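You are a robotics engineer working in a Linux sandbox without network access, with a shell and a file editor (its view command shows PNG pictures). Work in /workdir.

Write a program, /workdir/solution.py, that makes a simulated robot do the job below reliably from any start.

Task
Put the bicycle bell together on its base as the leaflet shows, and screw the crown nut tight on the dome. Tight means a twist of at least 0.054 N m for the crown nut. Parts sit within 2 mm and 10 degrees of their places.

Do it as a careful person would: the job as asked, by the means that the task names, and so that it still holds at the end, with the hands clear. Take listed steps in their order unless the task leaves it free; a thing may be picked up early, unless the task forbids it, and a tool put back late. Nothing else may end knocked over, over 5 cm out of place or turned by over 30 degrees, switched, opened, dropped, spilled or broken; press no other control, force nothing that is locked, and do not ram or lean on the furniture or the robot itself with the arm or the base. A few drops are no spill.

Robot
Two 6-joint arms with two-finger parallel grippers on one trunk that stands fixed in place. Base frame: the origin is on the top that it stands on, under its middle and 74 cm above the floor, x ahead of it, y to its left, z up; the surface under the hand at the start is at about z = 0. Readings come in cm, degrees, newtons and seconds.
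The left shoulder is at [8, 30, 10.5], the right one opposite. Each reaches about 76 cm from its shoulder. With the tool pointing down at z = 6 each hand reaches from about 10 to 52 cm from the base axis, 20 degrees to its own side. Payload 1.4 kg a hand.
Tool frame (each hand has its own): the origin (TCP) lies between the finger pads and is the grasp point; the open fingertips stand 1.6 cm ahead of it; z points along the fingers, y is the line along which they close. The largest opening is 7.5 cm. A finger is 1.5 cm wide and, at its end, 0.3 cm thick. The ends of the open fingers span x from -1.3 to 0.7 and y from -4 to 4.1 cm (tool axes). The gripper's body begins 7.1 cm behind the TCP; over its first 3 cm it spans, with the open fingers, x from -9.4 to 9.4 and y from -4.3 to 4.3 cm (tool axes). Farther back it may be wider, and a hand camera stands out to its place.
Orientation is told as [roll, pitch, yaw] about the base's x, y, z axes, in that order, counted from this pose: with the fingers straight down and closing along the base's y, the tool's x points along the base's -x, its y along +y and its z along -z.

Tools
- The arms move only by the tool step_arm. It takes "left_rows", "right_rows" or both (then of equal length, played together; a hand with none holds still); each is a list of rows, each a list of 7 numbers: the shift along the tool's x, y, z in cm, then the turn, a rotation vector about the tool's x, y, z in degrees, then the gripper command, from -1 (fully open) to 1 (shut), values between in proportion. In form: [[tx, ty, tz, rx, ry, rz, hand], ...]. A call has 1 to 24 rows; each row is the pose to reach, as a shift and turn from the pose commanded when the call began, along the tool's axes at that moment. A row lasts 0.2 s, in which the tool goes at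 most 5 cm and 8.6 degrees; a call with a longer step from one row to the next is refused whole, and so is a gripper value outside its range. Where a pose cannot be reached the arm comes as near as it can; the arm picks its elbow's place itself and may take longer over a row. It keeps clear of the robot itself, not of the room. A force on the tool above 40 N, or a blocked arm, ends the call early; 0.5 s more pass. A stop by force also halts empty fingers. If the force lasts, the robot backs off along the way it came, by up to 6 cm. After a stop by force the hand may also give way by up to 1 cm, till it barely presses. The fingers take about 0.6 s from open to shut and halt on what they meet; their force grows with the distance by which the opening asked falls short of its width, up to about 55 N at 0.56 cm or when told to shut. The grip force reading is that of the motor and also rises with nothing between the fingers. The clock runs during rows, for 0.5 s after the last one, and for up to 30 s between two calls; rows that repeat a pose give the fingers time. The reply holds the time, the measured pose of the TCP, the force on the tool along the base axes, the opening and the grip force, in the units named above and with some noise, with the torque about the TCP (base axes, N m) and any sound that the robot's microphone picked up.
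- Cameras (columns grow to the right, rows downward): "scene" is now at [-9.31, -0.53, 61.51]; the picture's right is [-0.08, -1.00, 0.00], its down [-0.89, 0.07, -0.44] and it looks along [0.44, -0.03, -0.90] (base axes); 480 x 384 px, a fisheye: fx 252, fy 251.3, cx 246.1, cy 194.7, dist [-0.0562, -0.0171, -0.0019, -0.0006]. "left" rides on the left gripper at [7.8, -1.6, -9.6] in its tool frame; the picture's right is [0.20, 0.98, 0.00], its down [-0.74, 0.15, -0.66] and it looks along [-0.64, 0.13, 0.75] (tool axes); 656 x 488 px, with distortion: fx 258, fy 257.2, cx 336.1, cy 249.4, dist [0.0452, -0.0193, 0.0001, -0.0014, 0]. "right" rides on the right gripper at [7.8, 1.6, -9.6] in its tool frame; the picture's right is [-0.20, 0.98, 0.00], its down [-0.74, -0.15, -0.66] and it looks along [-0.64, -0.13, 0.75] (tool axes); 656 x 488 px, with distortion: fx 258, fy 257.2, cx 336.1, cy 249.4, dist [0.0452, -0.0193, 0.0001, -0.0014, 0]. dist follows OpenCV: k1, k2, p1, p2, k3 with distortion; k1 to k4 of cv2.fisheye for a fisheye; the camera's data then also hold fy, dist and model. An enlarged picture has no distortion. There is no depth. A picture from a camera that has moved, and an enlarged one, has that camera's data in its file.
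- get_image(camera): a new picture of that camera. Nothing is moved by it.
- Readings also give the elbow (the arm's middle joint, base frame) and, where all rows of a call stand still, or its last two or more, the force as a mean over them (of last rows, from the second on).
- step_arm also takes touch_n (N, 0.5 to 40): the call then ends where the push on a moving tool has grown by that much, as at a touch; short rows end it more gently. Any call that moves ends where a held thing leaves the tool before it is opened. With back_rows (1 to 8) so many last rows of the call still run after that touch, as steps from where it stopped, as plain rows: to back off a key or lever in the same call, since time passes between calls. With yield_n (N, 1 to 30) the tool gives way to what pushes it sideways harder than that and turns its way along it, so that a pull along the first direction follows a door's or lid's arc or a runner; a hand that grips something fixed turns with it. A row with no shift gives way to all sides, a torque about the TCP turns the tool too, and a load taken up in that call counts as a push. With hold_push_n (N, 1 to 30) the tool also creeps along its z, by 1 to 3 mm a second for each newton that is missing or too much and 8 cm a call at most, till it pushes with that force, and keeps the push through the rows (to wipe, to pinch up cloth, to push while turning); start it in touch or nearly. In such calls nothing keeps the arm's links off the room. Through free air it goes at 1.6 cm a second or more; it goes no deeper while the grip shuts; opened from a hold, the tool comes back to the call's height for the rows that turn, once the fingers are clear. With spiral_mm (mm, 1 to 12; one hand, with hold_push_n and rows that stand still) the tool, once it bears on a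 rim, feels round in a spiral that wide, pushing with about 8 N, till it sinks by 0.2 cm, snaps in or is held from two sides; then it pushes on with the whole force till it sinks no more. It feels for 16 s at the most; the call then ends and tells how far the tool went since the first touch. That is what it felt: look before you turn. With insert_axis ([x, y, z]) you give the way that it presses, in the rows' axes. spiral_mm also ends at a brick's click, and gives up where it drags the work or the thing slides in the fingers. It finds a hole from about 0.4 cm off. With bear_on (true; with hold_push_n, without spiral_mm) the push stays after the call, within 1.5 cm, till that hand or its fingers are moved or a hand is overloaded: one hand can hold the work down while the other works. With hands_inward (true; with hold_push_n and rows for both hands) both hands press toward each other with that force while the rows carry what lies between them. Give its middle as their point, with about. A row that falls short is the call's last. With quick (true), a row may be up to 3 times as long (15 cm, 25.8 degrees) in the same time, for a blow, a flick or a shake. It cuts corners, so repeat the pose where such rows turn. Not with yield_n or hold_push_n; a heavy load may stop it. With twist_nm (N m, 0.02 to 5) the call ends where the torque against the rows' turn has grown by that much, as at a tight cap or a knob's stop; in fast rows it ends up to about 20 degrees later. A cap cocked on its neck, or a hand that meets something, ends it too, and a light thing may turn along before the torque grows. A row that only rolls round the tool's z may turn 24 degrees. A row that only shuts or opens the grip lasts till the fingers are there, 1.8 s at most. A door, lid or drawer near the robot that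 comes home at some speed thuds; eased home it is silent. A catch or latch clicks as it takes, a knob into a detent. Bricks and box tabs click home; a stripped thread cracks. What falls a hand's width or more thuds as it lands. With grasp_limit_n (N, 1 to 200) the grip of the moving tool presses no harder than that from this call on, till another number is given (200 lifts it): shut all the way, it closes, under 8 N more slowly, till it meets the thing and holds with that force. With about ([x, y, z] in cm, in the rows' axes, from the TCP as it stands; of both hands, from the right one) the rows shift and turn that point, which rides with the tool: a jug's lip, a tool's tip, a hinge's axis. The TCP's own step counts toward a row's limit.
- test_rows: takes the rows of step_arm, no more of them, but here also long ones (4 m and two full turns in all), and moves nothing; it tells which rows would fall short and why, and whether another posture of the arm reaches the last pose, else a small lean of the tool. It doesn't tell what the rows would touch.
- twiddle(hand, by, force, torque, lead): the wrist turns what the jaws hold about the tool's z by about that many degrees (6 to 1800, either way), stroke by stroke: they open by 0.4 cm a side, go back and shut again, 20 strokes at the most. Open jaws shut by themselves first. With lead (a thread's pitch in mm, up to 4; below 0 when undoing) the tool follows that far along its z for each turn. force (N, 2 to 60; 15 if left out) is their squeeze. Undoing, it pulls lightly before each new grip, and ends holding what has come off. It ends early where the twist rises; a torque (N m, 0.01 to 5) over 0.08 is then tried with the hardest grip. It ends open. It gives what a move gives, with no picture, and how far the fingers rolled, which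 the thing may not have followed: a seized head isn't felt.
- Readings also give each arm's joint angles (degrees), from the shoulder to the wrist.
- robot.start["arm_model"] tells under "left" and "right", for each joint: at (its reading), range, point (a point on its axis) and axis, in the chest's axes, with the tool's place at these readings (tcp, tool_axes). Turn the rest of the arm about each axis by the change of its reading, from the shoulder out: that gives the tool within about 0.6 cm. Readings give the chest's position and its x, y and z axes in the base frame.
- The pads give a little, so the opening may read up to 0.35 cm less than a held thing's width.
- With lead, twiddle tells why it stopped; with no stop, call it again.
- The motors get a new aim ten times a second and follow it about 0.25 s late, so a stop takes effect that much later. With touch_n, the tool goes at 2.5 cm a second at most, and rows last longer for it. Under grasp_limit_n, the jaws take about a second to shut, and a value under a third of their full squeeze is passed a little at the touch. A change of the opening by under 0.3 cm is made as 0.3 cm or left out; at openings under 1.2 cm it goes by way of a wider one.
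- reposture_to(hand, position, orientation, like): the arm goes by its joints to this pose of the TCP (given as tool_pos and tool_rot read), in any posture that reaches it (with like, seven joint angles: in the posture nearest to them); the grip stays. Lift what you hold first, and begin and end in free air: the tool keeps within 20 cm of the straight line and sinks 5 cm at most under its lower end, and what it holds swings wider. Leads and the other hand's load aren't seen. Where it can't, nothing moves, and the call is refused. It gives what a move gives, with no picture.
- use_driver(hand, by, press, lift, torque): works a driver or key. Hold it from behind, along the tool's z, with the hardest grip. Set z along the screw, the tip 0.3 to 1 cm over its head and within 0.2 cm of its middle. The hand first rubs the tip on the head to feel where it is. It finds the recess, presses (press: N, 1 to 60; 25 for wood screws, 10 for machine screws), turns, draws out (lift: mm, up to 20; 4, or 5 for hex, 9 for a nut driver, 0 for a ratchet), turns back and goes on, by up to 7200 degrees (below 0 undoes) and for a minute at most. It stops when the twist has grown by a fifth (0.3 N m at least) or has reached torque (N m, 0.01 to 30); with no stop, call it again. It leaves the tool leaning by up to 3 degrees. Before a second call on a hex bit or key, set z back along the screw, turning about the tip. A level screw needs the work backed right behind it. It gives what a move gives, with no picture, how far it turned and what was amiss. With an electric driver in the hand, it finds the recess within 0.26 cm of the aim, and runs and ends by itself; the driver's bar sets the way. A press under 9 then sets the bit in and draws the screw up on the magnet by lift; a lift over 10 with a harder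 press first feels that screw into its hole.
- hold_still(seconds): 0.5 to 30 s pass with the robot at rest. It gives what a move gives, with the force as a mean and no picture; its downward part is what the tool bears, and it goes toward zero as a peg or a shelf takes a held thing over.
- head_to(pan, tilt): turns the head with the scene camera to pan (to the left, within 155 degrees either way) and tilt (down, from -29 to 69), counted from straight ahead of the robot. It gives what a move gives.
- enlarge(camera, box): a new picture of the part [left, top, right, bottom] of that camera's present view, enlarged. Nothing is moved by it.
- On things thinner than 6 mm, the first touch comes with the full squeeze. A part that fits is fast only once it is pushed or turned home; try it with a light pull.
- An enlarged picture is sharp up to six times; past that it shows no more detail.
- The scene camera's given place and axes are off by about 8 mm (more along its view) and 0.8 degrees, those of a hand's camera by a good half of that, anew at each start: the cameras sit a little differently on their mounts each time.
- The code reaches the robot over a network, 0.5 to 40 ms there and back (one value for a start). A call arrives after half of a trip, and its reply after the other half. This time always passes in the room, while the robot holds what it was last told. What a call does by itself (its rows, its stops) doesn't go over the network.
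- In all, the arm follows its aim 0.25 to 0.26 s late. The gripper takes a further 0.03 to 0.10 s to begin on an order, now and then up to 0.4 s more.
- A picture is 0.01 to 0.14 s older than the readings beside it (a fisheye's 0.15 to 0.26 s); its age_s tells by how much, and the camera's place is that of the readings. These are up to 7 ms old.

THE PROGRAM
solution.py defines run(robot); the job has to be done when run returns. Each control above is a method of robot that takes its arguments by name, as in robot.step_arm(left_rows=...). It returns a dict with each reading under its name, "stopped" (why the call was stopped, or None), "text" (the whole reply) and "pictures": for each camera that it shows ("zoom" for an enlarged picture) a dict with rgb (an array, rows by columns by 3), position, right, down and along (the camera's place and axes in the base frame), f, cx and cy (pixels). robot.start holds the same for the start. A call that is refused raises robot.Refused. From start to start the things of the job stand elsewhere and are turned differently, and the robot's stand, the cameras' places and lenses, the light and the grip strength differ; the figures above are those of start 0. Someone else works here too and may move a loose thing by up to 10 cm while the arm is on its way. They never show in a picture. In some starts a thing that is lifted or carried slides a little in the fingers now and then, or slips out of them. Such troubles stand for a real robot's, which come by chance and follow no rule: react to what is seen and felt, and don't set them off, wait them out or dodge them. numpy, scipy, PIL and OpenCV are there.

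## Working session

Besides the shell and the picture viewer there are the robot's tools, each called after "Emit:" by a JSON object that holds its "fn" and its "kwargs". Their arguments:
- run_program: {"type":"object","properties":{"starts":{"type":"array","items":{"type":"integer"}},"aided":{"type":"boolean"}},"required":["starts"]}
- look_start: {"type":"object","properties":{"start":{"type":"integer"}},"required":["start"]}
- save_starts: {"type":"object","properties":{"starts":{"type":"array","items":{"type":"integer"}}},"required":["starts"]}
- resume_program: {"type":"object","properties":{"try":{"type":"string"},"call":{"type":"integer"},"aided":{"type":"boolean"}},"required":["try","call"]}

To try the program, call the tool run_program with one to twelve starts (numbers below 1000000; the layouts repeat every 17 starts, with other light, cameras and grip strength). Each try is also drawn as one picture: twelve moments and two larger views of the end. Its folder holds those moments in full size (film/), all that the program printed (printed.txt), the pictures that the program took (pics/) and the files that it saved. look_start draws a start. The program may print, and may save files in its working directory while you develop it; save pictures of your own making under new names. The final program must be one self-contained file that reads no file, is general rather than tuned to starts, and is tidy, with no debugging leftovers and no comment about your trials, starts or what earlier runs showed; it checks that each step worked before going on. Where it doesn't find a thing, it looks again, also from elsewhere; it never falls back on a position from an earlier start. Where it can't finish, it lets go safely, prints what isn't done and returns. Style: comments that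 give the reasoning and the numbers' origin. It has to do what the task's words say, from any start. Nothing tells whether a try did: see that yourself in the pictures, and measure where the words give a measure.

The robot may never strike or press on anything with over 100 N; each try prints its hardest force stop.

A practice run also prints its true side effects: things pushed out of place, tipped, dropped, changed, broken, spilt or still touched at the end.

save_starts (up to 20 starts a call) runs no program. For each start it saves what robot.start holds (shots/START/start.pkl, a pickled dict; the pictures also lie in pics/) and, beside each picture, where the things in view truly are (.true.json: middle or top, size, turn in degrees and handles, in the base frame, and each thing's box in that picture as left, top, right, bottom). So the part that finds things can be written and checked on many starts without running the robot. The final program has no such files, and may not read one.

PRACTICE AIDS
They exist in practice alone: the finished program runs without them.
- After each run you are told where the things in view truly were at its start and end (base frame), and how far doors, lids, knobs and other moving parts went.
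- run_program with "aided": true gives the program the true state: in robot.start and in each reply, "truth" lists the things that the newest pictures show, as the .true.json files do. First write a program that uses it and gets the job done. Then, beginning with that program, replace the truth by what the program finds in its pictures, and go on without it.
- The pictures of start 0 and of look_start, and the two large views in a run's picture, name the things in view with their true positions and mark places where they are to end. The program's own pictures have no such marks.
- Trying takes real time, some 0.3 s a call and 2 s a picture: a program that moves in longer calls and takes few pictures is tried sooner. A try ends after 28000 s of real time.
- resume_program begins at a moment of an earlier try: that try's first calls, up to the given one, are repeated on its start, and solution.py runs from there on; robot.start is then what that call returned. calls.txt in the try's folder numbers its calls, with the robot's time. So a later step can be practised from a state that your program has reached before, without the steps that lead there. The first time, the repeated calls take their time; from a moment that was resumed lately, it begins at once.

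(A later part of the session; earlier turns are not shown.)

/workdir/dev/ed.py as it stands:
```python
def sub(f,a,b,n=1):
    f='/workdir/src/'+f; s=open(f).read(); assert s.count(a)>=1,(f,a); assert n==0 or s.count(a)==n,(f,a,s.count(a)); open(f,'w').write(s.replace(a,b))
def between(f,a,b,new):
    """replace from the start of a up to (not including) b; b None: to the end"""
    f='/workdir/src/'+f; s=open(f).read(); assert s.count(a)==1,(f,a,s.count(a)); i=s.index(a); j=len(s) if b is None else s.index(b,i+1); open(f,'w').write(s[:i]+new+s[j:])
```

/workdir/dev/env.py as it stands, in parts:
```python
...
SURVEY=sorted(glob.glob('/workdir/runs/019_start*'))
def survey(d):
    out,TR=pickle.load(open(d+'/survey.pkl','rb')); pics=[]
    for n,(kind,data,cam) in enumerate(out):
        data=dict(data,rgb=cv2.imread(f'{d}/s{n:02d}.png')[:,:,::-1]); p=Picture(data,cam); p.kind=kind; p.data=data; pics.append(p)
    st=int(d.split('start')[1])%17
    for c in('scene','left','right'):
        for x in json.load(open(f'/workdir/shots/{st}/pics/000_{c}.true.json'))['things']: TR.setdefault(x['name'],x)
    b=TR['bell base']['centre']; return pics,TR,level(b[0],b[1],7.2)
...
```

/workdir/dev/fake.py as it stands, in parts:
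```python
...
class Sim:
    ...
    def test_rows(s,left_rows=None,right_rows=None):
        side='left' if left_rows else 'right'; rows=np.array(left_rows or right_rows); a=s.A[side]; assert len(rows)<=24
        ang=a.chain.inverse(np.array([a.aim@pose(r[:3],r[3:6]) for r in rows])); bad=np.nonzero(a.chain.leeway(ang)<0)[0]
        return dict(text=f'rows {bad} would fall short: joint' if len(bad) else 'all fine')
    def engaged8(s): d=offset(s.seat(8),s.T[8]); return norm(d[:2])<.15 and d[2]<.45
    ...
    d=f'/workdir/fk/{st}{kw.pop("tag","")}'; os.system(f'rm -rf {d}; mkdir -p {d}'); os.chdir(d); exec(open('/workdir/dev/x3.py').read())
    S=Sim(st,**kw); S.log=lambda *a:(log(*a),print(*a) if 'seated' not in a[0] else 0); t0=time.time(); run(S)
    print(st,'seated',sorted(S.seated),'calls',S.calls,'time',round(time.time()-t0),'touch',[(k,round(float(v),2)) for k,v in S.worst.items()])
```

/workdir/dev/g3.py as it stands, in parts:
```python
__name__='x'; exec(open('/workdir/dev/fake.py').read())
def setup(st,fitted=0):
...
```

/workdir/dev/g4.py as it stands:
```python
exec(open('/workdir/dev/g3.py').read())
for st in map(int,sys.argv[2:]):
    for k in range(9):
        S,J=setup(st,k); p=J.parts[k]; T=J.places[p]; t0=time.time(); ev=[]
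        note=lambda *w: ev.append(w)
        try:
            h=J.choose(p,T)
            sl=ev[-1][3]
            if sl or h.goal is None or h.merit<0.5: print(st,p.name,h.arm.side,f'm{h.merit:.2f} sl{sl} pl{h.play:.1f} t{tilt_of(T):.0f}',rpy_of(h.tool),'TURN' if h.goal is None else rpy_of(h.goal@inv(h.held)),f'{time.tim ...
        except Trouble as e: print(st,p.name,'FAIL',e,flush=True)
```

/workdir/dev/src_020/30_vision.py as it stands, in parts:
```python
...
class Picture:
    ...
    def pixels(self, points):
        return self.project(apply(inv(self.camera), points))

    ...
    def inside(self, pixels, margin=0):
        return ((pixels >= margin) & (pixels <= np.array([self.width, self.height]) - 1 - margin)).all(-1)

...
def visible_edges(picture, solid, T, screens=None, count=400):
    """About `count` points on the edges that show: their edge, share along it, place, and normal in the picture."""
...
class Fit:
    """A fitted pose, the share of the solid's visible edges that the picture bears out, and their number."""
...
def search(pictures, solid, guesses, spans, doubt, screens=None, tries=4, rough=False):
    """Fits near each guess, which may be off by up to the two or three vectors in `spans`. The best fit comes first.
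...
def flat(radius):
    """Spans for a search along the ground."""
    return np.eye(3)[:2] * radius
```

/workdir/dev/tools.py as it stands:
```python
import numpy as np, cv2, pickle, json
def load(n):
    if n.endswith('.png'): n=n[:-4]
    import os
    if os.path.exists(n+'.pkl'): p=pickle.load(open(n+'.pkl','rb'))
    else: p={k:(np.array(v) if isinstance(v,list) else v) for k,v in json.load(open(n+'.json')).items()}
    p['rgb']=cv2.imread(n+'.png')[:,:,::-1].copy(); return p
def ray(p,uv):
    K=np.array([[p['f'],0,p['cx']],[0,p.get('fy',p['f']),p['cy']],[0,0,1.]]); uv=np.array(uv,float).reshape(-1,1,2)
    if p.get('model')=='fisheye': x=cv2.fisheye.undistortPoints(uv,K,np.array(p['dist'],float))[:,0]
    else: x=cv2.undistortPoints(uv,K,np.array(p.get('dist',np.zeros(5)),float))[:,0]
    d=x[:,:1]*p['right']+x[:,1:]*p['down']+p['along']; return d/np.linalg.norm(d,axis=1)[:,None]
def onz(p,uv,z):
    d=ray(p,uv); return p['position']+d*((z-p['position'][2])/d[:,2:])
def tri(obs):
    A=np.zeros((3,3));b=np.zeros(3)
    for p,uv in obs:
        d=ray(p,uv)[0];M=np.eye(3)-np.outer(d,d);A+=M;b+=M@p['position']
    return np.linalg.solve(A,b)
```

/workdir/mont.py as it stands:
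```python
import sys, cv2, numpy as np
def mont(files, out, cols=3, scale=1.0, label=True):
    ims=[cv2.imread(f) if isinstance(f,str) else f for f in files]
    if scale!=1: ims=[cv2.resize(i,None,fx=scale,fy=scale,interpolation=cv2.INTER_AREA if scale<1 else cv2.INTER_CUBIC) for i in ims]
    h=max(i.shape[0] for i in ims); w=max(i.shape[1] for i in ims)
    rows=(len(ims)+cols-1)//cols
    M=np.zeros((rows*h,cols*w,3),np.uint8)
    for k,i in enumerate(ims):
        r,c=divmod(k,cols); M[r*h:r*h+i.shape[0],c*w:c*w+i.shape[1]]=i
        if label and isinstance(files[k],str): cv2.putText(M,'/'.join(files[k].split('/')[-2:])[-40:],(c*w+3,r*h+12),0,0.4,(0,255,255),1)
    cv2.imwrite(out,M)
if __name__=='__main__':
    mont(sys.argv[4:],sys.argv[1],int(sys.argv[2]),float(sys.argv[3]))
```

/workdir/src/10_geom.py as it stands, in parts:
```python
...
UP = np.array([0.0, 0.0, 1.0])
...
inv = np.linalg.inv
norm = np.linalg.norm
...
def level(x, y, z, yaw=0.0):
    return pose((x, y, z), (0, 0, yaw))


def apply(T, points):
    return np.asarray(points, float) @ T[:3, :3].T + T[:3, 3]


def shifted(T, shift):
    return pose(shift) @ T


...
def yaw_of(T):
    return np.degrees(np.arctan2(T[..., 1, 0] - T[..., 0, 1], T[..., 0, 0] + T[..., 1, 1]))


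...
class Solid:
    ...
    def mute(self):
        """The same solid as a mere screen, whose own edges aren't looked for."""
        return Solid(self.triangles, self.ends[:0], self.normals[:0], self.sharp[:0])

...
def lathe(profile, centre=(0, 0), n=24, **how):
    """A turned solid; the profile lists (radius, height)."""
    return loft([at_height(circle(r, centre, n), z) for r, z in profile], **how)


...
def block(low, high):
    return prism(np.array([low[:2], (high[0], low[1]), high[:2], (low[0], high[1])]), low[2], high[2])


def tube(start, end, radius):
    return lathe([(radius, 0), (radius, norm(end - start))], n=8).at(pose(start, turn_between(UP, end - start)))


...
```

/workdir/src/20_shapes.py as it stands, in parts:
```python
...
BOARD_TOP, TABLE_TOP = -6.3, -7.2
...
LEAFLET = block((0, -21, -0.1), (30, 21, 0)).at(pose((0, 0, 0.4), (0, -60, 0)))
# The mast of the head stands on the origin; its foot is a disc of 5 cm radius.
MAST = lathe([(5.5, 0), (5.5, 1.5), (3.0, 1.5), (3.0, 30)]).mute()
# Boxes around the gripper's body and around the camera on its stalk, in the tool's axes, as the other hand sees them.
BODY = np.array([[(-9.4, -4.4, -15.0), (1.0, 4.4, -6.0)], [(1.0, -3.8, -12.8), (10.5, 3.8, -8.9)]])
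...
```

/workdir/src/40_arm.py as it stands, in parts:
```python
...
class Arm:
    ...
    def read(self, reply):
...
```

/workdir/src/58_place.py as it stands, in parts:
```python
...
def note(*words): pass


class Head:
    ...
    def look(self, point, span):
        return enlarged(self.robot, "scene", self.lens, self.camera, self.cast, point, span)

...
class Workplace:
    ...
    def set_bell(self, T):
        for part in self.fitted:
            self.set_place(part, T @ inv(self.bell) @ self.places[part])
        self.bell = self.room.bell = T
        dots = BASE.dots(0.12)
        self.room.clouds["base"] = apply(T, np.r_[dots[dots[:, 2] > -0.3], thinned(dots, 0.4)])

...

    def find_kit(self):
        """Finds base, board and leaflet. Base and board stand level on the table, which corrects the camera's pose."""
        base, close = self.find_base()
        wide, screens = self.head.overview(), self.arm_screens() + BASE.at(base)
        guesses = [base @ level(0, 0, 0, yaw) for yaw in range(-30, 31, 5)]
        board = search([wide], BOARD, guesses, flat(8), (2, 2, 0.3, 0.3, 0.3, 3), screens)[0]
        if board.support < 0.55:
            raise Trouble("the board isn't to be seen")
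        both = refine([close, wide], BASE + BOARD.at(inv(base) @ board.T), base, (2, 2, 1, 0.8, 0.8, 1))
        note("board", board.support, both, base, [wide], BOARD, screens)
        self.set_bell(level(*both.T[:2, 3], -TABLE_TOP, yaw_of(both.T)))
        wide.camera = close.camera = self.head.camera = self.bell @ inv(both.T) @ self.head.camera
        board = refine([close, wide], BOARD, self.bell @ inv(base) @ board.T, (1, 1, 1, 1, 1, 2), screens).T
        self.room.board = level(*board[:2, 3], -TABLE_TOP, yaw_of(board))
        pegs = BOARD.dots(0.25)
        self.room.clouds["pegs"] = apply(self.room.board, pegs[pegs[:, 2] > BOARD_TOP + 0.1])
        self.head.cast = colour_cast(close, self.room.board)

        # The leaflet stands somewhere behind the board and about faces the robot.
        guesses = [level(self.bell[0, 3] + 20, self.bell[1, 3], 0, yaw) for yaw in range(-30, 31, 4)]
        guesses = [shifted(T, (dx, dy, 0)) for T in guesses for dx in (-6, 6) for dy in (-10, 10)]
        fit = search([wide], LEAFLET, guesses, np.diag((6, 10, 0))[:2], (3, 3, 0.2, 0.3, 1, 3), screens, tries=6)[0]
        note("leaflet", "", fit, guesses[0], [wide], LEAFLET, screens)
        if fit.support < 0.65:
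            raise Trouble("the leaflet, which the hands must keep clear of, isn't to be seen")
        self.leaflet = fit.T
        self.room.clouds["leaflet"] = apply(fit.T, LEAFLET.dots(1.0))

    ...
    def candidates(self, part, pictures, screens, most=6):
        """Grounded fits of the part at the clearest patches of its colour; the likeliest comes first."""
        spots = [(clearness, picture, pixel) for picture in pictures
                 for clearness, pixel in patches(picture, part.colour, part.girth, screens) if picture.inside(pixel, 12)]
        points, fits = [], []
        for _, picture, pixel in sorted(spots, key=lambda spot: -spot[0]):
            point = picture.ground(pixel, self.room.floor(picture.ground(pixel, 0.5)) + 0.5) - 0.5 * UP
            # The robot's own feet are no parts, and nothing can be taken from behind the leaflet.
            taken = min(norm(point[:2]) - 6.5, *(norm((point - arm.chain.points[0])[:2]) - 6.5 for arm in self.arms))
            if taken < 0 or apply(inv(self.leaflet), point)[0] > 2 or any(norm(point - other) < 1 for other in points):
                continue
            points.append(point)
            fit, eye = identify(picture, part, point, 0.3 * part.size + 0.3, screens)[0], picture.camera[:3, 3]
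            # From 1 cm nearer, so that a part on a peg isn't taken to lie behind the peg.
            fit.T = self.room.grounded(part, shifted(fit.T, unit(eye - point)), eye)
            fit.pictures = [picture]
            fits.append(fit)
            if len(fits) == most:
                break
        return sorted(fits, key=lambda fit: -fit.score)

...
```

```bash
cd /workdir && cat > /tmp/v4.py <<'EOF'
exec(open('/workdir/dev/env.py').read())
ims=[]
def mast(r=4.8,h=4.5): return lathe([(r,0),(r,h)],n=32)+(block((-3.3,-3.3,h),(3.3,3.3,10.5))+tube(np.array((0,0,10.5)),np.array((-7,0,30)),1.8)).mute()
for d in SURVEY:
    pics,TR,W=survey(d); c=[]
    for p in pics:
        pt=np.array((0,0,4.)); u=p.pixels(pt); z=apply(inv(p.camera),pt)[2]
        if p.kind=='scene' and z>0 and p.inside(u,40): c.append((p.f[0]/z,p))
    if not c: continue
    s,p=max(c,key=lambda x:x[0]); res=[]
    for r in (4.6,4.7,4.8,4.9):
        M=mast(r); f=search([p],M,[np.eye(4)],flat(4),(2,2,.01,.01,.01,.01))[0]; res.append(f'{f.support:.2f} {f.T[:2,3].round(2)}')
    print(d[-3:],round(s),*res)
    M=mast(4.8); f=search([p],M,[np.eye(4)],flat(4),(2,2,.01,.01,.01,.01))[0]
    im=np.ascontiguousarray(np.clip((p.rgb/255)**.6*255,0,255).astype(np.uint8)[:,:,::-1])
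    for u in np.round(p.pixels(apply(f.T,visible_edges(p,M,f.T,None,250)[2]))).astype(int): im[u[1],u[0]]=(0,0,255)
    ims.append(im)
cv2.imwrite('/tmp/v.png',np.hstack([cv2.resize(i,(480,480)) for i in ims[:4]]))
EOF
python3 /tmp/v4.py
```

```text
Traceback (most recent call last):
  File "/tmp/v4.py", line 18, in <module>
    cv2.imwrite('/tmp/v.png',np.hstack([cv2.resize(i,(480,480)) for i in ims[:4]]))
                             ~~~~~~~~~^^^^^^^^^^^^^^^^^^^^^^^^^^^^^^^^^^^^^^^^^^^^
ValueError: need at least one array to concatenate
```

View /tmp/v.png

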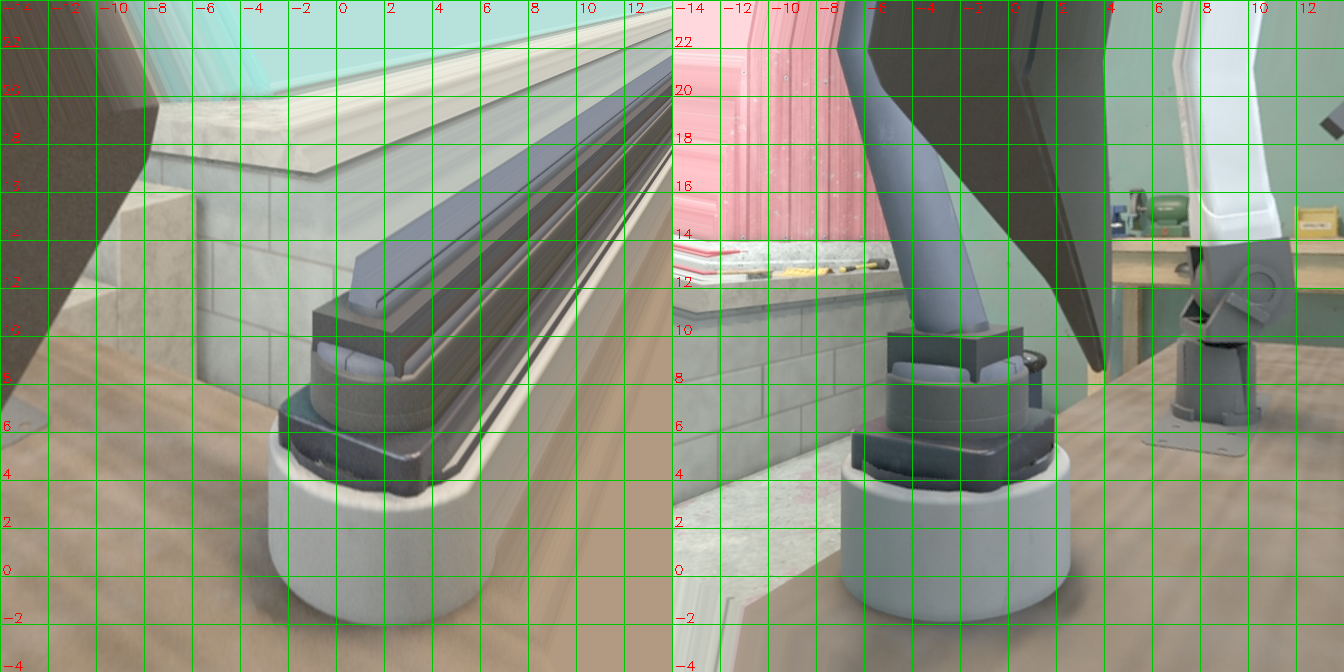

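```bash
cd /workdir && sed -i "s/p.kind=='scene'/p.kind not in('left','right')/" /tmp/v4.py && python3 /tmp/v4.py
```

```text
102 20 0.62 [-1.1   0.21] 0.69 [-1.12  0.96] 0.52 [-0.94  0.82] 0.54 [-1.02  0.54]
103 20 0.79 [-0.4   0.26] 0.66 [-0.36  0.32] 0.41 [-0.21  0.35] 0.70 [-0.32  0.57]
105 20 0.73 [-0.43 -0.33] 0.68 [-0.32 -1.03] 0.39 [-0.15 -0.36] 0.55 [-0.26 -0.67]
106 20 0.77 [0.98 0.45] 0.35 [0.56 0.79] 0.47 [0.74 0.81] 0.85 [0.93 0.78]
108 19 0.74 [0.66 0.13] 0.76 [0.67 0.03] 0.71 [ 0.68 -0.07] 0.81 [ 0.73 -0.17]
109 19 0.49 [-0.79 -0.11] 0.64 [-1.03 -0.14] 0.58 [-0.85 -0.28] 0.72 [-0.94 -0.36]
110 19 0.76 [0.99 0.16] 0.76 [1.   0.06] 0.72 [ 1.   -0.04] 0.81 [ 1.06 -0.14]
112 20 0.65 [0.9  0.86] 0.73 [0.87 0.95] 0.62 [0.85 1.05] 0.64 [0.84 1.16]
113 20 0.67 [0.2  0.42] 0.49 [0.2  0.54] 0.62 [0.23 0.67] 0.68 [0.14 0.72]
115 20 0.78 [ 0.46 -0.12] 0.40 [ 0.16 -0.4 ] 0.46 [ 0.32 -0.4 ] 0.93 [ 0.49 -0.43]
116 19 0.76 [ 0.17 -0.41] 0.74 [ 0.15 -0.51] 0.71 [ 0.19 -0.62] 0.92 [ 0.18 -0.73]
118 20 0.77 [ 0.2  -0.67] 0.57 [ 0.1  -0.07] 0.49 [ 0.13 -0.48] 0.78 [ 0.15 -0.35]
```

View /tmp/v.png

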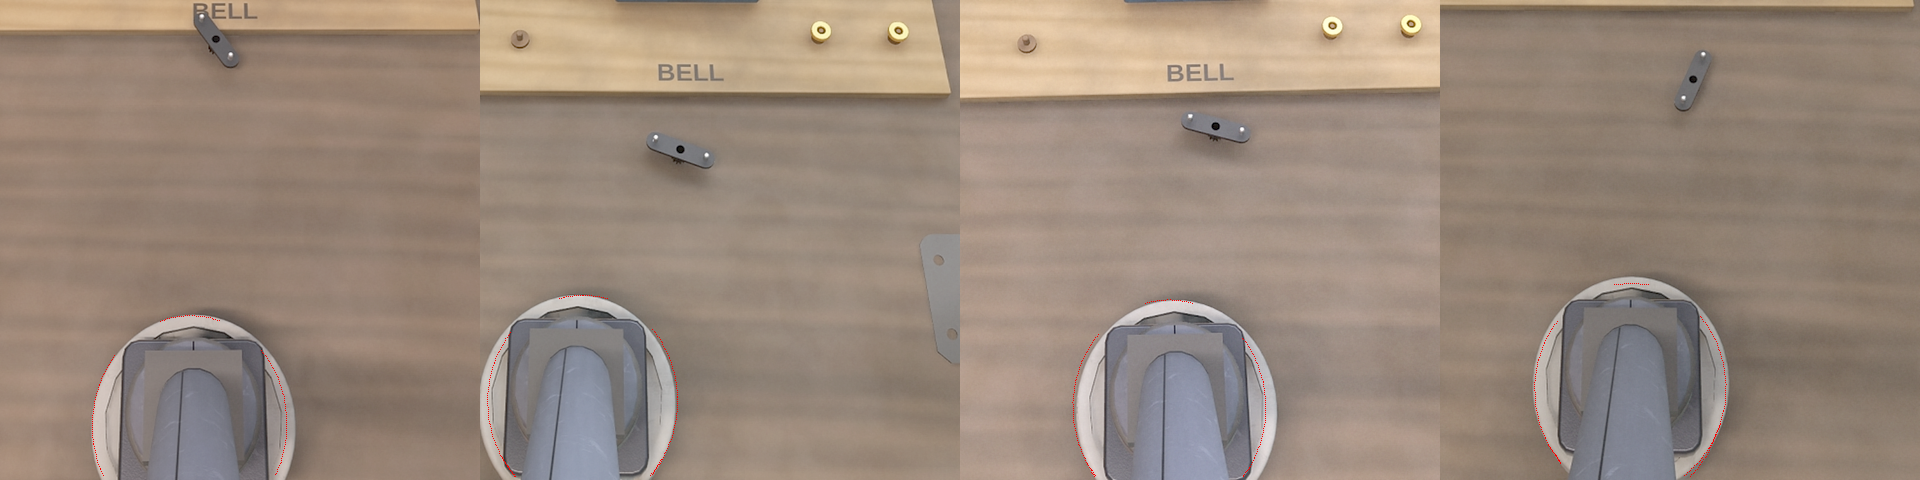

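```bash
cd /workdir && sed -i "s/for r in (4.6,4.7,4.8,4.9)/for r in (4.9,4.95,5.0,5.05)/; s/(block((-3.3,-3.3,h),(3.3,3.3,10.5))/(block((-3.3,-3.3,h),(3.3,3.3,6.3))+lathe([(3.1,6.3),(3.1,10.5)])/" /tmp/v4.py && python3 /tmp/v4.py
```

```text
102 20 0.55 [-0.98  0.61] 0.73 [-1.04  0.64] 0.96 [-1.1   0.63] 0.87 [-1.15  0.64]
103 20 0.72 [-0.32  0.58] 0.96 [-0.36  0.63] 0.86 [-0.4   0.66] 0.68 [-0.46  0.69]
105 20 0.63 [-0.25 -0.75] 0.89 [-0.31 -0.72] 0.91 [-0.36 -0.72] 0.66 [-0.42 -0.75]
106 20 0.85 [0.95 0.78] 0.83 [0.94 0.79] 0.59 [0.88 0.71] 0.50 [0.89 0.64]
108 19 0.79 [ 0.78 -0.18] 0.91 [ 0.75 -0.23] 0.93 [ 0.72 -0.28] 0.84 [ 0.69 -0.34]
109 19 0.70 [-0.94 -0.37] 0.79 [-0.97 -0.41] 0.89 [-1.   -0.46] 0.98 [-1.04 -0.5 ]
110 19 0.81 [ 1.09 -0.15] 0.91 [ 1.05 -0.2 ] 0.92 [ 1.02 -0.25] 0.78 [ 1.   -0.31]
112 20 0.62 [0.91 1.17] 0.73 [0.88 1.22] 0.87 [0.85 1.27] 0.80 [0.82 1.32]
113 20 0.73 [0.14 0.7 ] 0.53 [0.07 0.7 ] 0.49 [0.03 0.62] 0.46 [-0.03  0.68]
115 20 0.93 [ 0.5  -0.43] 0.68 [ 0.45 -0.46] 0.53 [ 0.4  -0.52] 0.45 [ 0.33 -0.48]
116 19 0.92 [ 0.19 -0.73] 0.92 [ 0.15 -0.78] 0.81 [ 0.12 -0.83] 0.70 [ 0.08 -0.87]
118 20 0.80 [ 0.17 -0.35] 0.94 [ 0.13 -0.33] 0.67 [ 0.08 -0.39] 0.56 [ 0.03 -0.43]
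```

```bash
cd /workdir && cat > /tmp/e4.py <<'EOF'
exec(open('/workdir/dev/ed.py').read())
S='20_shapes.py'
sub(S,'''# The mast of the head stands on the origin; its foot is a disc of 5 cm radius.
MAST = lathe([(5.5, 0), (5.5, 1.5), (3.0, 1.5), (3.0, 30)]).mute()
''','''# The head's mast stands on the origin: a drum, a square block, a neck, and a pole that leans back.
MAST = lathe([(4.97, 0), (4.97, 4.5)], n=32) + (block((-3.3, -3.3, 4.5), (3.3, 3.3, 6.3)) + lathe([(3.2, 6.3), (3.2, 10.5)])
                                                + tube(10.5 * UP, np.array([-7.0, 0, 30]), 1.8)).mute()
''')
P='58_place.py'
sub(P,'''        self.set_bell(level(*both.T[:2, 3], -TABLE_TOP, yaw_of(both.T)))
        wide.camera = close.camera = self.head.camera = self.bell @ inv(both.T) @ self.head.camera
''','''        bell = level(*both.T[:2, 3], -TABLE_TOP, yaw_of(both.T))
        self.head.camera = bell @ inv(both.T) @ self.head.camera
        origin = self.find_origin()
        self.set_bell(shifted(bell, -origin))
        wide.camera = close.camera = self.head.camera = shifted(self.head.camera, -origin)
''')
sub(P,'''    def find_kit(self):
''','''    def find_origin(self):
        """Where the head sees the foot of its own mast. The camera's errors put that up to 3 cm from the origin."""
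        picture = self.head.look(4 * UP, 9)
        fit = search([picture], MAST, [np.eye(4)], flat(4), (2, 2, 0.7, 0.01, 0.01, 0.01))[0] if picture else Fit(None)
        note("origin", fit.support, picture and fit.T[:3, 3])
        return fit.T[:3, 3] * (1, 1, 0) if fit.support > 0.6 else np.zeros(3)

    def find_kit(self):
''')
sub(P,'taken = min(norm(point[:2]) - 6.5,','taken = min(norm(point[:2]) - 5.7,')
EOF
python3 /tmp/e4.py; OMP_NUM_THREADS=1 python3 dev/g4.py x 16 8 | grep -v "made up"; OMP_NUM_THREADS=1 python3 dev/g5.py w 2>&1 | grep -A8 "== 16"
```

```text
== 16 rotor arm [ 6.8 -4.6  0. ] 0 [  0.   0. -90.] [-16.2  -7.6  -7.2] dome [ 28. -20.   0.]
left n 136 headroom max 1.0 leeway max 27.5 126 36 link 10.45
    mast gap -3.48 1.6 16 link -2.18 14.61 26
    base gap -1.6 9.0 28 link 4.71 25.09 36
right n 136 headroom max 1.0 leeway max 42.6 126 90 link 7.5
    mast gap -3.48 1.6 14 link -4.31 13.66 64
    base gap -1.6 9.0 82 link 0.35 24.63 90
== 12 lever spring [ 41.816 -13.429   0.9  ] 7 [   2.729   -9.212 -152.749] [  8.816 -11.429  -6.3  ] dome [ 31.6 -23.5   0. ]
left n 1726 headroom max 0.17 leeway max 33.5 1271 227 link 11.37
```

```bash
cd /workdir && (for st in 10 16; do OMP_NUM_THREADS=1 timeout 280 python3 dev/fake.py $st "{'seed':1}"; done > /tmp/a.txt 2>&1 & for st in 13 8; do OMP_NUM_THREADS=1 timeout 280 python3 dev/fake.py $st "{'seed':1}"; done > /tmp/b.txt 2>&1; wait); cat /tmp/a.txt /tmp/b.txt | cut -c1-300
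```

```text
(no output)
```

```bash
cd /workdir && for s in 10 16 13 8; do echo == $s; grep -v "^#\|still\|   at\|EARLIER" fk/$s/log.txt | cut -c1-170 | tail -22; tail -1 fk/$s/log.txt | cut -c1-100; done
```

```text
== 10
origin 0.004921088246453777 [-3.69 -3.44 -0.  ]
PLAN thumb lever right m2.87 sl0.0 pl1.4 [35.38  6.63  1.73] t0 [ 0. -5. 90.] [ 0. -5. 90.] [-2.65  0.03  0.32]
grasped 0.831650474848218 0.91 [-0.02  0.01 -0.    0.04 -0.01  0.13]
stand by left 5.063789747899502 35.19065853137407
best seat 0.03 0.08 [ 0.  0. -0.] 0.1851117436811399
best seat 0.03 0.08 [ 0.  0. -0.] 0.17810245955173065
SIM seated thumb lever [[-0.02, -0.01, -0.09]] call 83
FINAL thumb lever [-0.   -0.    0.   -0.02 -0.05 -0.23] 0.8143559843053614
TROUBLE lever spring the lever spring isn't to be found
#94 t0 c270 base left sup 0.87 n 204 [-0.   -0.01  0.   -0.    0.02  0.03]
== 16
oracle rows [9] would fall short: joint
oracle rows [9] would fall short: joint
oracle rows [10] would fall short: joint
oracle rows [10] would fall short: joint
oracle rows [10] would fall short: joint
oracle rows [10] would fall short: joint
oracle rows [16 17] would fall short: joint
oracle rows [9] would fall short: joint
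oracle rows [9] would fall short: joint
oracle rows [9] would fall short: joint
oracle rows [9] would fall short: joint
oracle rows [15 16] would fall short: joint
oracle rows [8] would fall short: joint
oracle rows [8] would fall short: joint
oracle rows [8] would fall short: joint
oracle rows [8] would fall short: joint
oracle rows [10 11] would fall short: joint
oracle rows [11 12] would fall short: joint
oracle rows [11 12] would fall short: joint
oracle rows [11 12] would fall short: joint
oracle rows [11 12] would fall short: joint
TROUBLE lever spring the lever spring isn't to be found
#98 t0 c264 base left sup 0.82 n 112 [-0.01  0.02  0.02 -0.05 -0.04  0.03]
== 13
origin 0.003551054660312419 [-3.79 -3.78 -0.  ]
PLAN thumb lever left m2.71 sl0.0 pl1.4 [40.41 11.64  1.72] t0 [ -0.  -5. -90.] [  0.  -5. -90.] [-2.65 -0.03  0.32]
grasped 0.8314949283915235 0.91 [ 0.01  0.02  0.    0.01 -0.04  0.02]
stand by right 5.097278475196564 34.90269342867792
best seat 0.03 0.08 [ 0.  0. -0.] 0.2326681993431092
best seat 0.03 0.08 [ 0.  0. -0.] 0.2879510557303387
SIM seated thumb lever [[-0.01, 0.02, -0.12]] call 80
FINAL thumb lever [ 0.   -0.    0.    0.14 -0.07  0.11] 0.8135376366747438
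TROUBLE lever spring the lever spring isn't to be found
#104 t0 c266 base right sup 0.85 n 228 [ 0.    0.02  0.01  0.02 -0.04 -0.01]
== 8
origin 0.004460806050944155 [-3.62 -3.49  0.  ]
PLAN thumb lever right m3.06 sl0.0 pl1.4 [30.32  1.59  1.72] t0 [ 0.  0. 90.] [ 0.  0. 90.] [-2.65  0.    0.32]
grasped 0.831826933772677 0.91 [ 0.02 -0.02 -0.   -0.07 -0.02 -0.02]
stand by left 4.172863494367952 35.23173509717547
best seat 0.03 0.08 [0. 0. 0.] 0.1568448287999395
best seat 0.03 0.08 [0. 0. 0.] 0.15984467344908773
SIM seated thumb lever [[-0.02, -0.0, -0.08]] call 77
FINAL thumb lever [ 0.   -0.    0.    0.03 -0.03 -0.1 ] 0.8126627967644781
oracle rows [ 9 10 11 12 13 14] would fall short: joint
oracle rows [10 11 12 13 14 15 16] would fall short: joint
oracle rows [10 11 12 13 14 15 16] would fall short: joint
oracle rows [10 11 12 13 14 15 16] would fall short: joint
oracle rows [ 8  9 10 11 12] would fall short: joint
oracle rows [ 9 10 11 12 13 14] would fall short: joint
oracle rows [ 9 10 11 12 13 14 15] would fall short: joint
oracle rows [ 9 10 11 12 13 14 15] would fall short: joint
oracle rows [ 9 10 11 12 13 14 15] would fall short: joint
TROUBLE lever spring the lever spring isn't to be found
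#89 t0 c269 base right sup 0.83 n 233 [ 0.01  0.    0.    0.02 -0.08  0.01]
```

```bash
cd /workdir && python3 - <<'EOF'
s=open('/workdir/dev/fake.py').read()
s=s.replace("""f'rows {bad} would fall short: joint'""","""f'rows {bad} would fall short: joint {ang[max(bad[0]-1,0)].round()} {ang[bad[0]].round()} {ang[-1].round()}'""")
s=s.replace("    S=Sim(st,**kw);","    ribs_show=lambda *a:1.\n    S=Sim(st,**kw);")
open('/workdir/dev/fake.py','w').write(s)
EOF
(for st in 10; do OMP_NUM_THREADS=1 timeout 570 python3 dev/fake.py $st "{'seed':1}"; done > /tmp/a.txt 2>&1 & for st in 16; do OMP_NUM_THREADS=1 timeout 570 python3 dev/fake.py $st "{'seed':1}"; done > /tmp/b.txt 2>&1; wait); cat /tmp/a.txt /tmp/b.txt | cut -c1-300;  for s in 10 16; do echo == $s; grep -v "^#\|still\|   at\|EARLIER\|grasped\|FINAL\|SIM seated" fk/$s/log.txt | cut -c1-170 | tail -52; tail -1 fk/$s/log.txt | cut -c1-100; done
```

```text
SIM released lever spring from 0.3 tilt 0 -> 11
At the crown nut: the crown nut isn't where it was seen.
The crown nut is tight: the wrist felt 0.13 N m.
The bell is put together.
10 seated [0, 1, 2, 3, 4, 5, 6, 7, 8] calls 557 time 249 touch [(('right', 'floor', 13), -0.26)]
At the rotor arm: no hand finds a place to look from.
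SIM released rotor arm from 0.2 tilt 0 -> 0
The crown nut is tight: the wrist felt 0.13 N m.
The bell is put together.
16 seated [0, 1, 2, 3, 4, 5, 6, 7, 8] calls 535 time 244 touch [(('right', 'mast', 29), -0.53)]
== 10
origin 0.004921088246453777 [-3.69 -3.44 -0.  ]
PLAN thumb lever right m2.87 sl0.0 pl1.4 [35.38  6.63  1.73] t0 [ 0. -5. 90.] [ 0. -5. 90.] [-2.65  0.03  0.32]
stand by left 5.063789747899502 35.19065853137407
best seat 0.03 0.08 [ 0.  0. -0.] 0.1851117436811399
best seat 0.03 0.08 [ 0.  0. -0.] 0.17810245955173065
PLAN lever spring right m0.54 sl0.08 pl0.4 [ 39.56 -17.46   0.45] t21 [  3. -16. -29.] TURN [0.07 0.02 0.2 ]
lay down lever spring [25.59 13.29  1.88] 8.537736462515939e-07
SIM released lever spring from 0.3 tilt 0 -> 11
PLAN lever spring left m2.12 sl0.0 pl1.4 [26.03 13.85  0.03] t11 [  -0.    0. -140.] [-11.  -0.   9.] [ 0.   -0.03  0.12]
stand by right 7.79735469274139 39.33129322807053
best seat 0.03 0.08 [ 0.  0. -0.] 0.48403257116035736
best seat 0.03 0.08 [ 0.  0. -0.] 0.20583175151069266
PLAN double gear right m3.26 sl0.0 pl1.4 [27.88  6.64  1.53] t0 [-0.  0. -0.] [ 0.  0. 97.] [0.   0.   0.25]
stand by left 4.351207238863866 35.188044527046706
best seat 0.03 0.12 [ 0.  0. -0.] 0.1383695192869076
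best seat 0.03 0.12 [ 0.  0. -0.] 0.20791379037923094
PLAN keeper link right m3.05 sl0.0 pl1.4 [27.88  1.64  1.73] t0 [ 0.  0. 90.] [ 0.  0. 49.] [ 0.    0.   -0.04]
stand by left 4.250203656625406 35.17047551075296
best seat 0.03 0.12 [ 0.  0. -0.] 0.17153204680797132
best seat 0.03 0.12 [ 0.  0. -0.] 0.24401227163269645
PLAN rotor arm right m3.07 sl0.0 pl1.4 [15.49  4.66  0.02] t0 [  0.  -5. -23.] [ 0. -5. 90.] [0.03 0.   0.85]
stand by left 4.959903277356175 35.15983982870963
best seat 0.03 0.2 [0. 0. 0.] 0.08265448913206569
best seat 0.03 0.2 [0. 0. 0.] 0.25604466970150863
PLAN first striker ring right m3.23 sl0.0 pl1.2 [ 22.65 -15.36   1.7 ] t0 [-0.  0. 11.] [  0.   0. 105.] [ 0.    0.   -0.04]
stand by left 4.255468795715609 35.17775326639756
best seat 0.03 0.15 [0. 0. 0.] 0.2139238577066456
best seat 0.03 0.15 [0. 0. 0.] 0.1422350018799029
PLAN second striker ring right m3.26 sl0.0 pl1.4 [ 22.65 -20.35   1.67] t0 [-0. -0. -1.] [ 0.  0. 90.] [ 0.    0.   -0.04]
stand by left 4.242230233187903 35.179996079788275
best seat 0.03 0.15 [0. 0. 0.] 0.11846003150974604
best seat 0.03 0.15 [0. 0. 0.] 0.1363751761555887
PLAN bell dome right m3.22 sl0.0 pl1.4 [ 32.62 -29.7    0.02] t0 [0. 0. 6.] [  0.   0. 120.] [0.   0.   0.17]
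stand by left 4.5554334702846635 35.18101685024448
best seat 0.03 0.1 [ 0.  0. -0.] 0.1113911317803046
best seat 0.03 0.1 [0. 0. 0.] 0.02024038042684013
PLAN crown nut right m3.17 sl0.0 pl1.4 [35.57 -9.09  0.91] t0 [ 0.  0. 12.] [  0.   0. -60.] [0.   0.   0.17]
TROUBLE crown nut the crown nut isn't where it was seen
PLAN crown nut right m3.17 sl0.0 pl1.4 [35.56 -9.08  0.91] t0 [ -0.  -0. -63.] [  0.   0. -60.] [0.   0.   0.17]
stand by left 4.1653112392389735 35.19410333505264
best seat 0.03 0.48999999999999977 [0. 0. 0.] 0.1034637744235963
best seat 0.03 0.48999999999999977 [ 0.  0. -0.] 0.009232373388784507
twiddled fingers rolled: 720 height 0.3455464055250683 97.40951555820862 2.2
twiddled fingers rolled: 720 height 0.20618737446448598 97.54600232726199 2.2
twiddled fingers rolled: 720 height 0.06900102007184294 97.51269597426125 2.2
twiddled fingers rolled: 720 height 0.011585603000575873 97.56704150017049 2.2
twist 38 0.12980577080029648 0.019969277428478135 56.458550308072574
FINAL crown nut [-0.01  0.01  0.01 -0.11 -0.05  0.  ] 0.7704774721709429
== 16
origin 0.05423786250788931 [ 1.34 -4.03  0.02]
PLAN thumb lever left m2.96 sl0.0 pl1.4 [30.39 16.65  1.73] t0 [ 0.  0. -0.] [ 0.  0. -0.] [-2.65  0.    0.12]
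stand by right 6.842510206007873 34.95586732004184
best seat 0.03 0.08 [ 0.  0. -0.] 0.12368878270044051
best seat 0.03 0.08 [ 0.  0. -0.] 0.018019462644560322
PLAN lever spring left m1.90 sl0.0 pl1.4 [22.03 -6.49  0.93] t9 [  2.  -0. -82.] [  11.    0. -171.] [0.   0.03 0.12]
stand by right 9.709410675991592 34.97281272867405
best seat 0.03 0.08 [0. 0. 0.] 0.2948032758709832
best seat 0.03 0.08 [0. 0. 0.] 0.3354137054191761
PLAN double gear left m3.23 sl0.0 pl1.4 [22.89 16.65  1.52] t0 [-0. -0. -0.] [  0.   0. -97.] [0.   0.   0.25]
stand by right 4.58184714180418 34.97085319054544
best seat 0.03 0.12 [0. 0. 0.] 0.036562935819816234
best seat 0.03 0.12 [0. 0. 0.] 0.05498490830613134
PLAN keeper link right m2.90 sl0.0 pl1.4 [22.89 11.65  1.73] t0 [ 0. -5. 90.] [ 0. -5. 49.] [ 0.    0.02 -0.04]
stand by left 5.340598398860534 35.14641059282805
best seat 0.03 0.12 [0. 0. 0.] 0.16449851789593647
best seat 0.03 0.12 [0. 0. 0.] 0.14354261523569353
PLAN rotor arm right m2.26 sl0.0 pl1.4 [ 7.66 -4.44  0.01] t0 [-0. 20. -0.] [  0.  20. 180.] [-0.   -0.1   0.87]
TROUBLE rotor arm no hand finds a place to look from
lay down rotor arm [26.5  -8.08  3.41] 1.2074182697257333e-06
SIM released rotor arm from 0.2 tilt 0 -> 0
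PLAN rotor arm left m3.05 sl0.0 pl1.4 [26.19 -7.93  0.92] t0 [  -0.   -5. -100.] [  0.  -5. -90.] [0.03 0.   0.85]
stand by right 4.892485678817193 34.97159341789228
best seat 0.03 0.2 [ 0.  0. -0.] 0.27726294619475306
best seat 0.03 0.2 [ 0.  0. -0.] 0.2142241845744916
PLAN first striker ring left m3.24 sl0.0 pl1.4 [17.7  -5.35  1.73] t0 [ 0. -0. 11.] [  0.   0. -90.] [ 0.    0.   -0.04]
stand by right 4.550449719729206 34.96951747008515
best seat 0.03 0.15 [ 0.  0. -0.] 0.0834230359678604
best seat 0.03 0.15 [0. 0. 0.] 0.11126477115778909
PLAN second striker ring left m3.17 sl0.0 pl1.4 [ 17.68 -10.36   1.71] t0 [-0. -0. 11.] [   0.    0. -105.] [ 0.    0.   -0.04]
stand by right 4.222084908732306 34.973431850663594
best seat 0.03 0.15 [0. 0. 0.] 0.29154412660739537
best seat 0.03 0.15 [ 0.  0. -0.] 0.19520056735648125
PLAN bell dome right m3.17 sl0.0 pl1.4 [ 28.8  -19.96   0.  ] t0 [  0.  -0. 116.] [  0.   0. -45.] [0.   0.   0.17]
oracle rows [14] would fall short: joint [ 40. -49. 114.  86.  87. -11.] [-134.  -53.  115.  148.   93.  171.] [ 51. -50. 128.  83.  86.  -9.]
stand by left 4.251951957658772 35.13290755610232
best seat 0.03 0.1 [ 0.  0. -0.] 0.08113318865439625
best seat 0.03 0.1 [0. 0. 0.] 0.0864022708631966
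PLAN crown nut right m3.00 sl0.0 pl1.4 [32.87 -8.48  0.91] t0 [-0.  0. 76.] [  0.   0. -45.] [0.   0.   0.17]
oracle rows [14] would fall short: joint [ 39. -49. 114.  86.  87. -11.] [-135.  -53.  115.  148.   93.  170.] [ 50. -48. 123.  85.  86.  -9.]
stand by left 4.184919214024557 35.127581147613505
best seat 0.03 0.48999999999999977 [0. 0. 0.] 0.30497886728235823
best seat 0.03 0.48999999999999977 [0. 0. 0.] 0.1351474930577166
best seat 0.03 0.48999999999999977 [0. 0. 0.] 0.24590937541163427
twiddled fingers rolled: 720 height 0.3043168078652325 100.27755981512223 2.2
twiddled fingers rolled: 720 height 0.1627408771024772 100.1994655095371 2.2
twiddled fingers rolled: 720 height 0.023189933093673787 100.25983389388193 2.2
twiddled fingers rolled: 720 height 0.009873540322518082 100.32624366618518 2.2
twist 38 0.12981335361915444 0.01996900447383312 56.05634473876577
FINAL crown nut [-0.   -0.    0.01 -0.05  0.04 -0.  ] 0.7869887637275571
```

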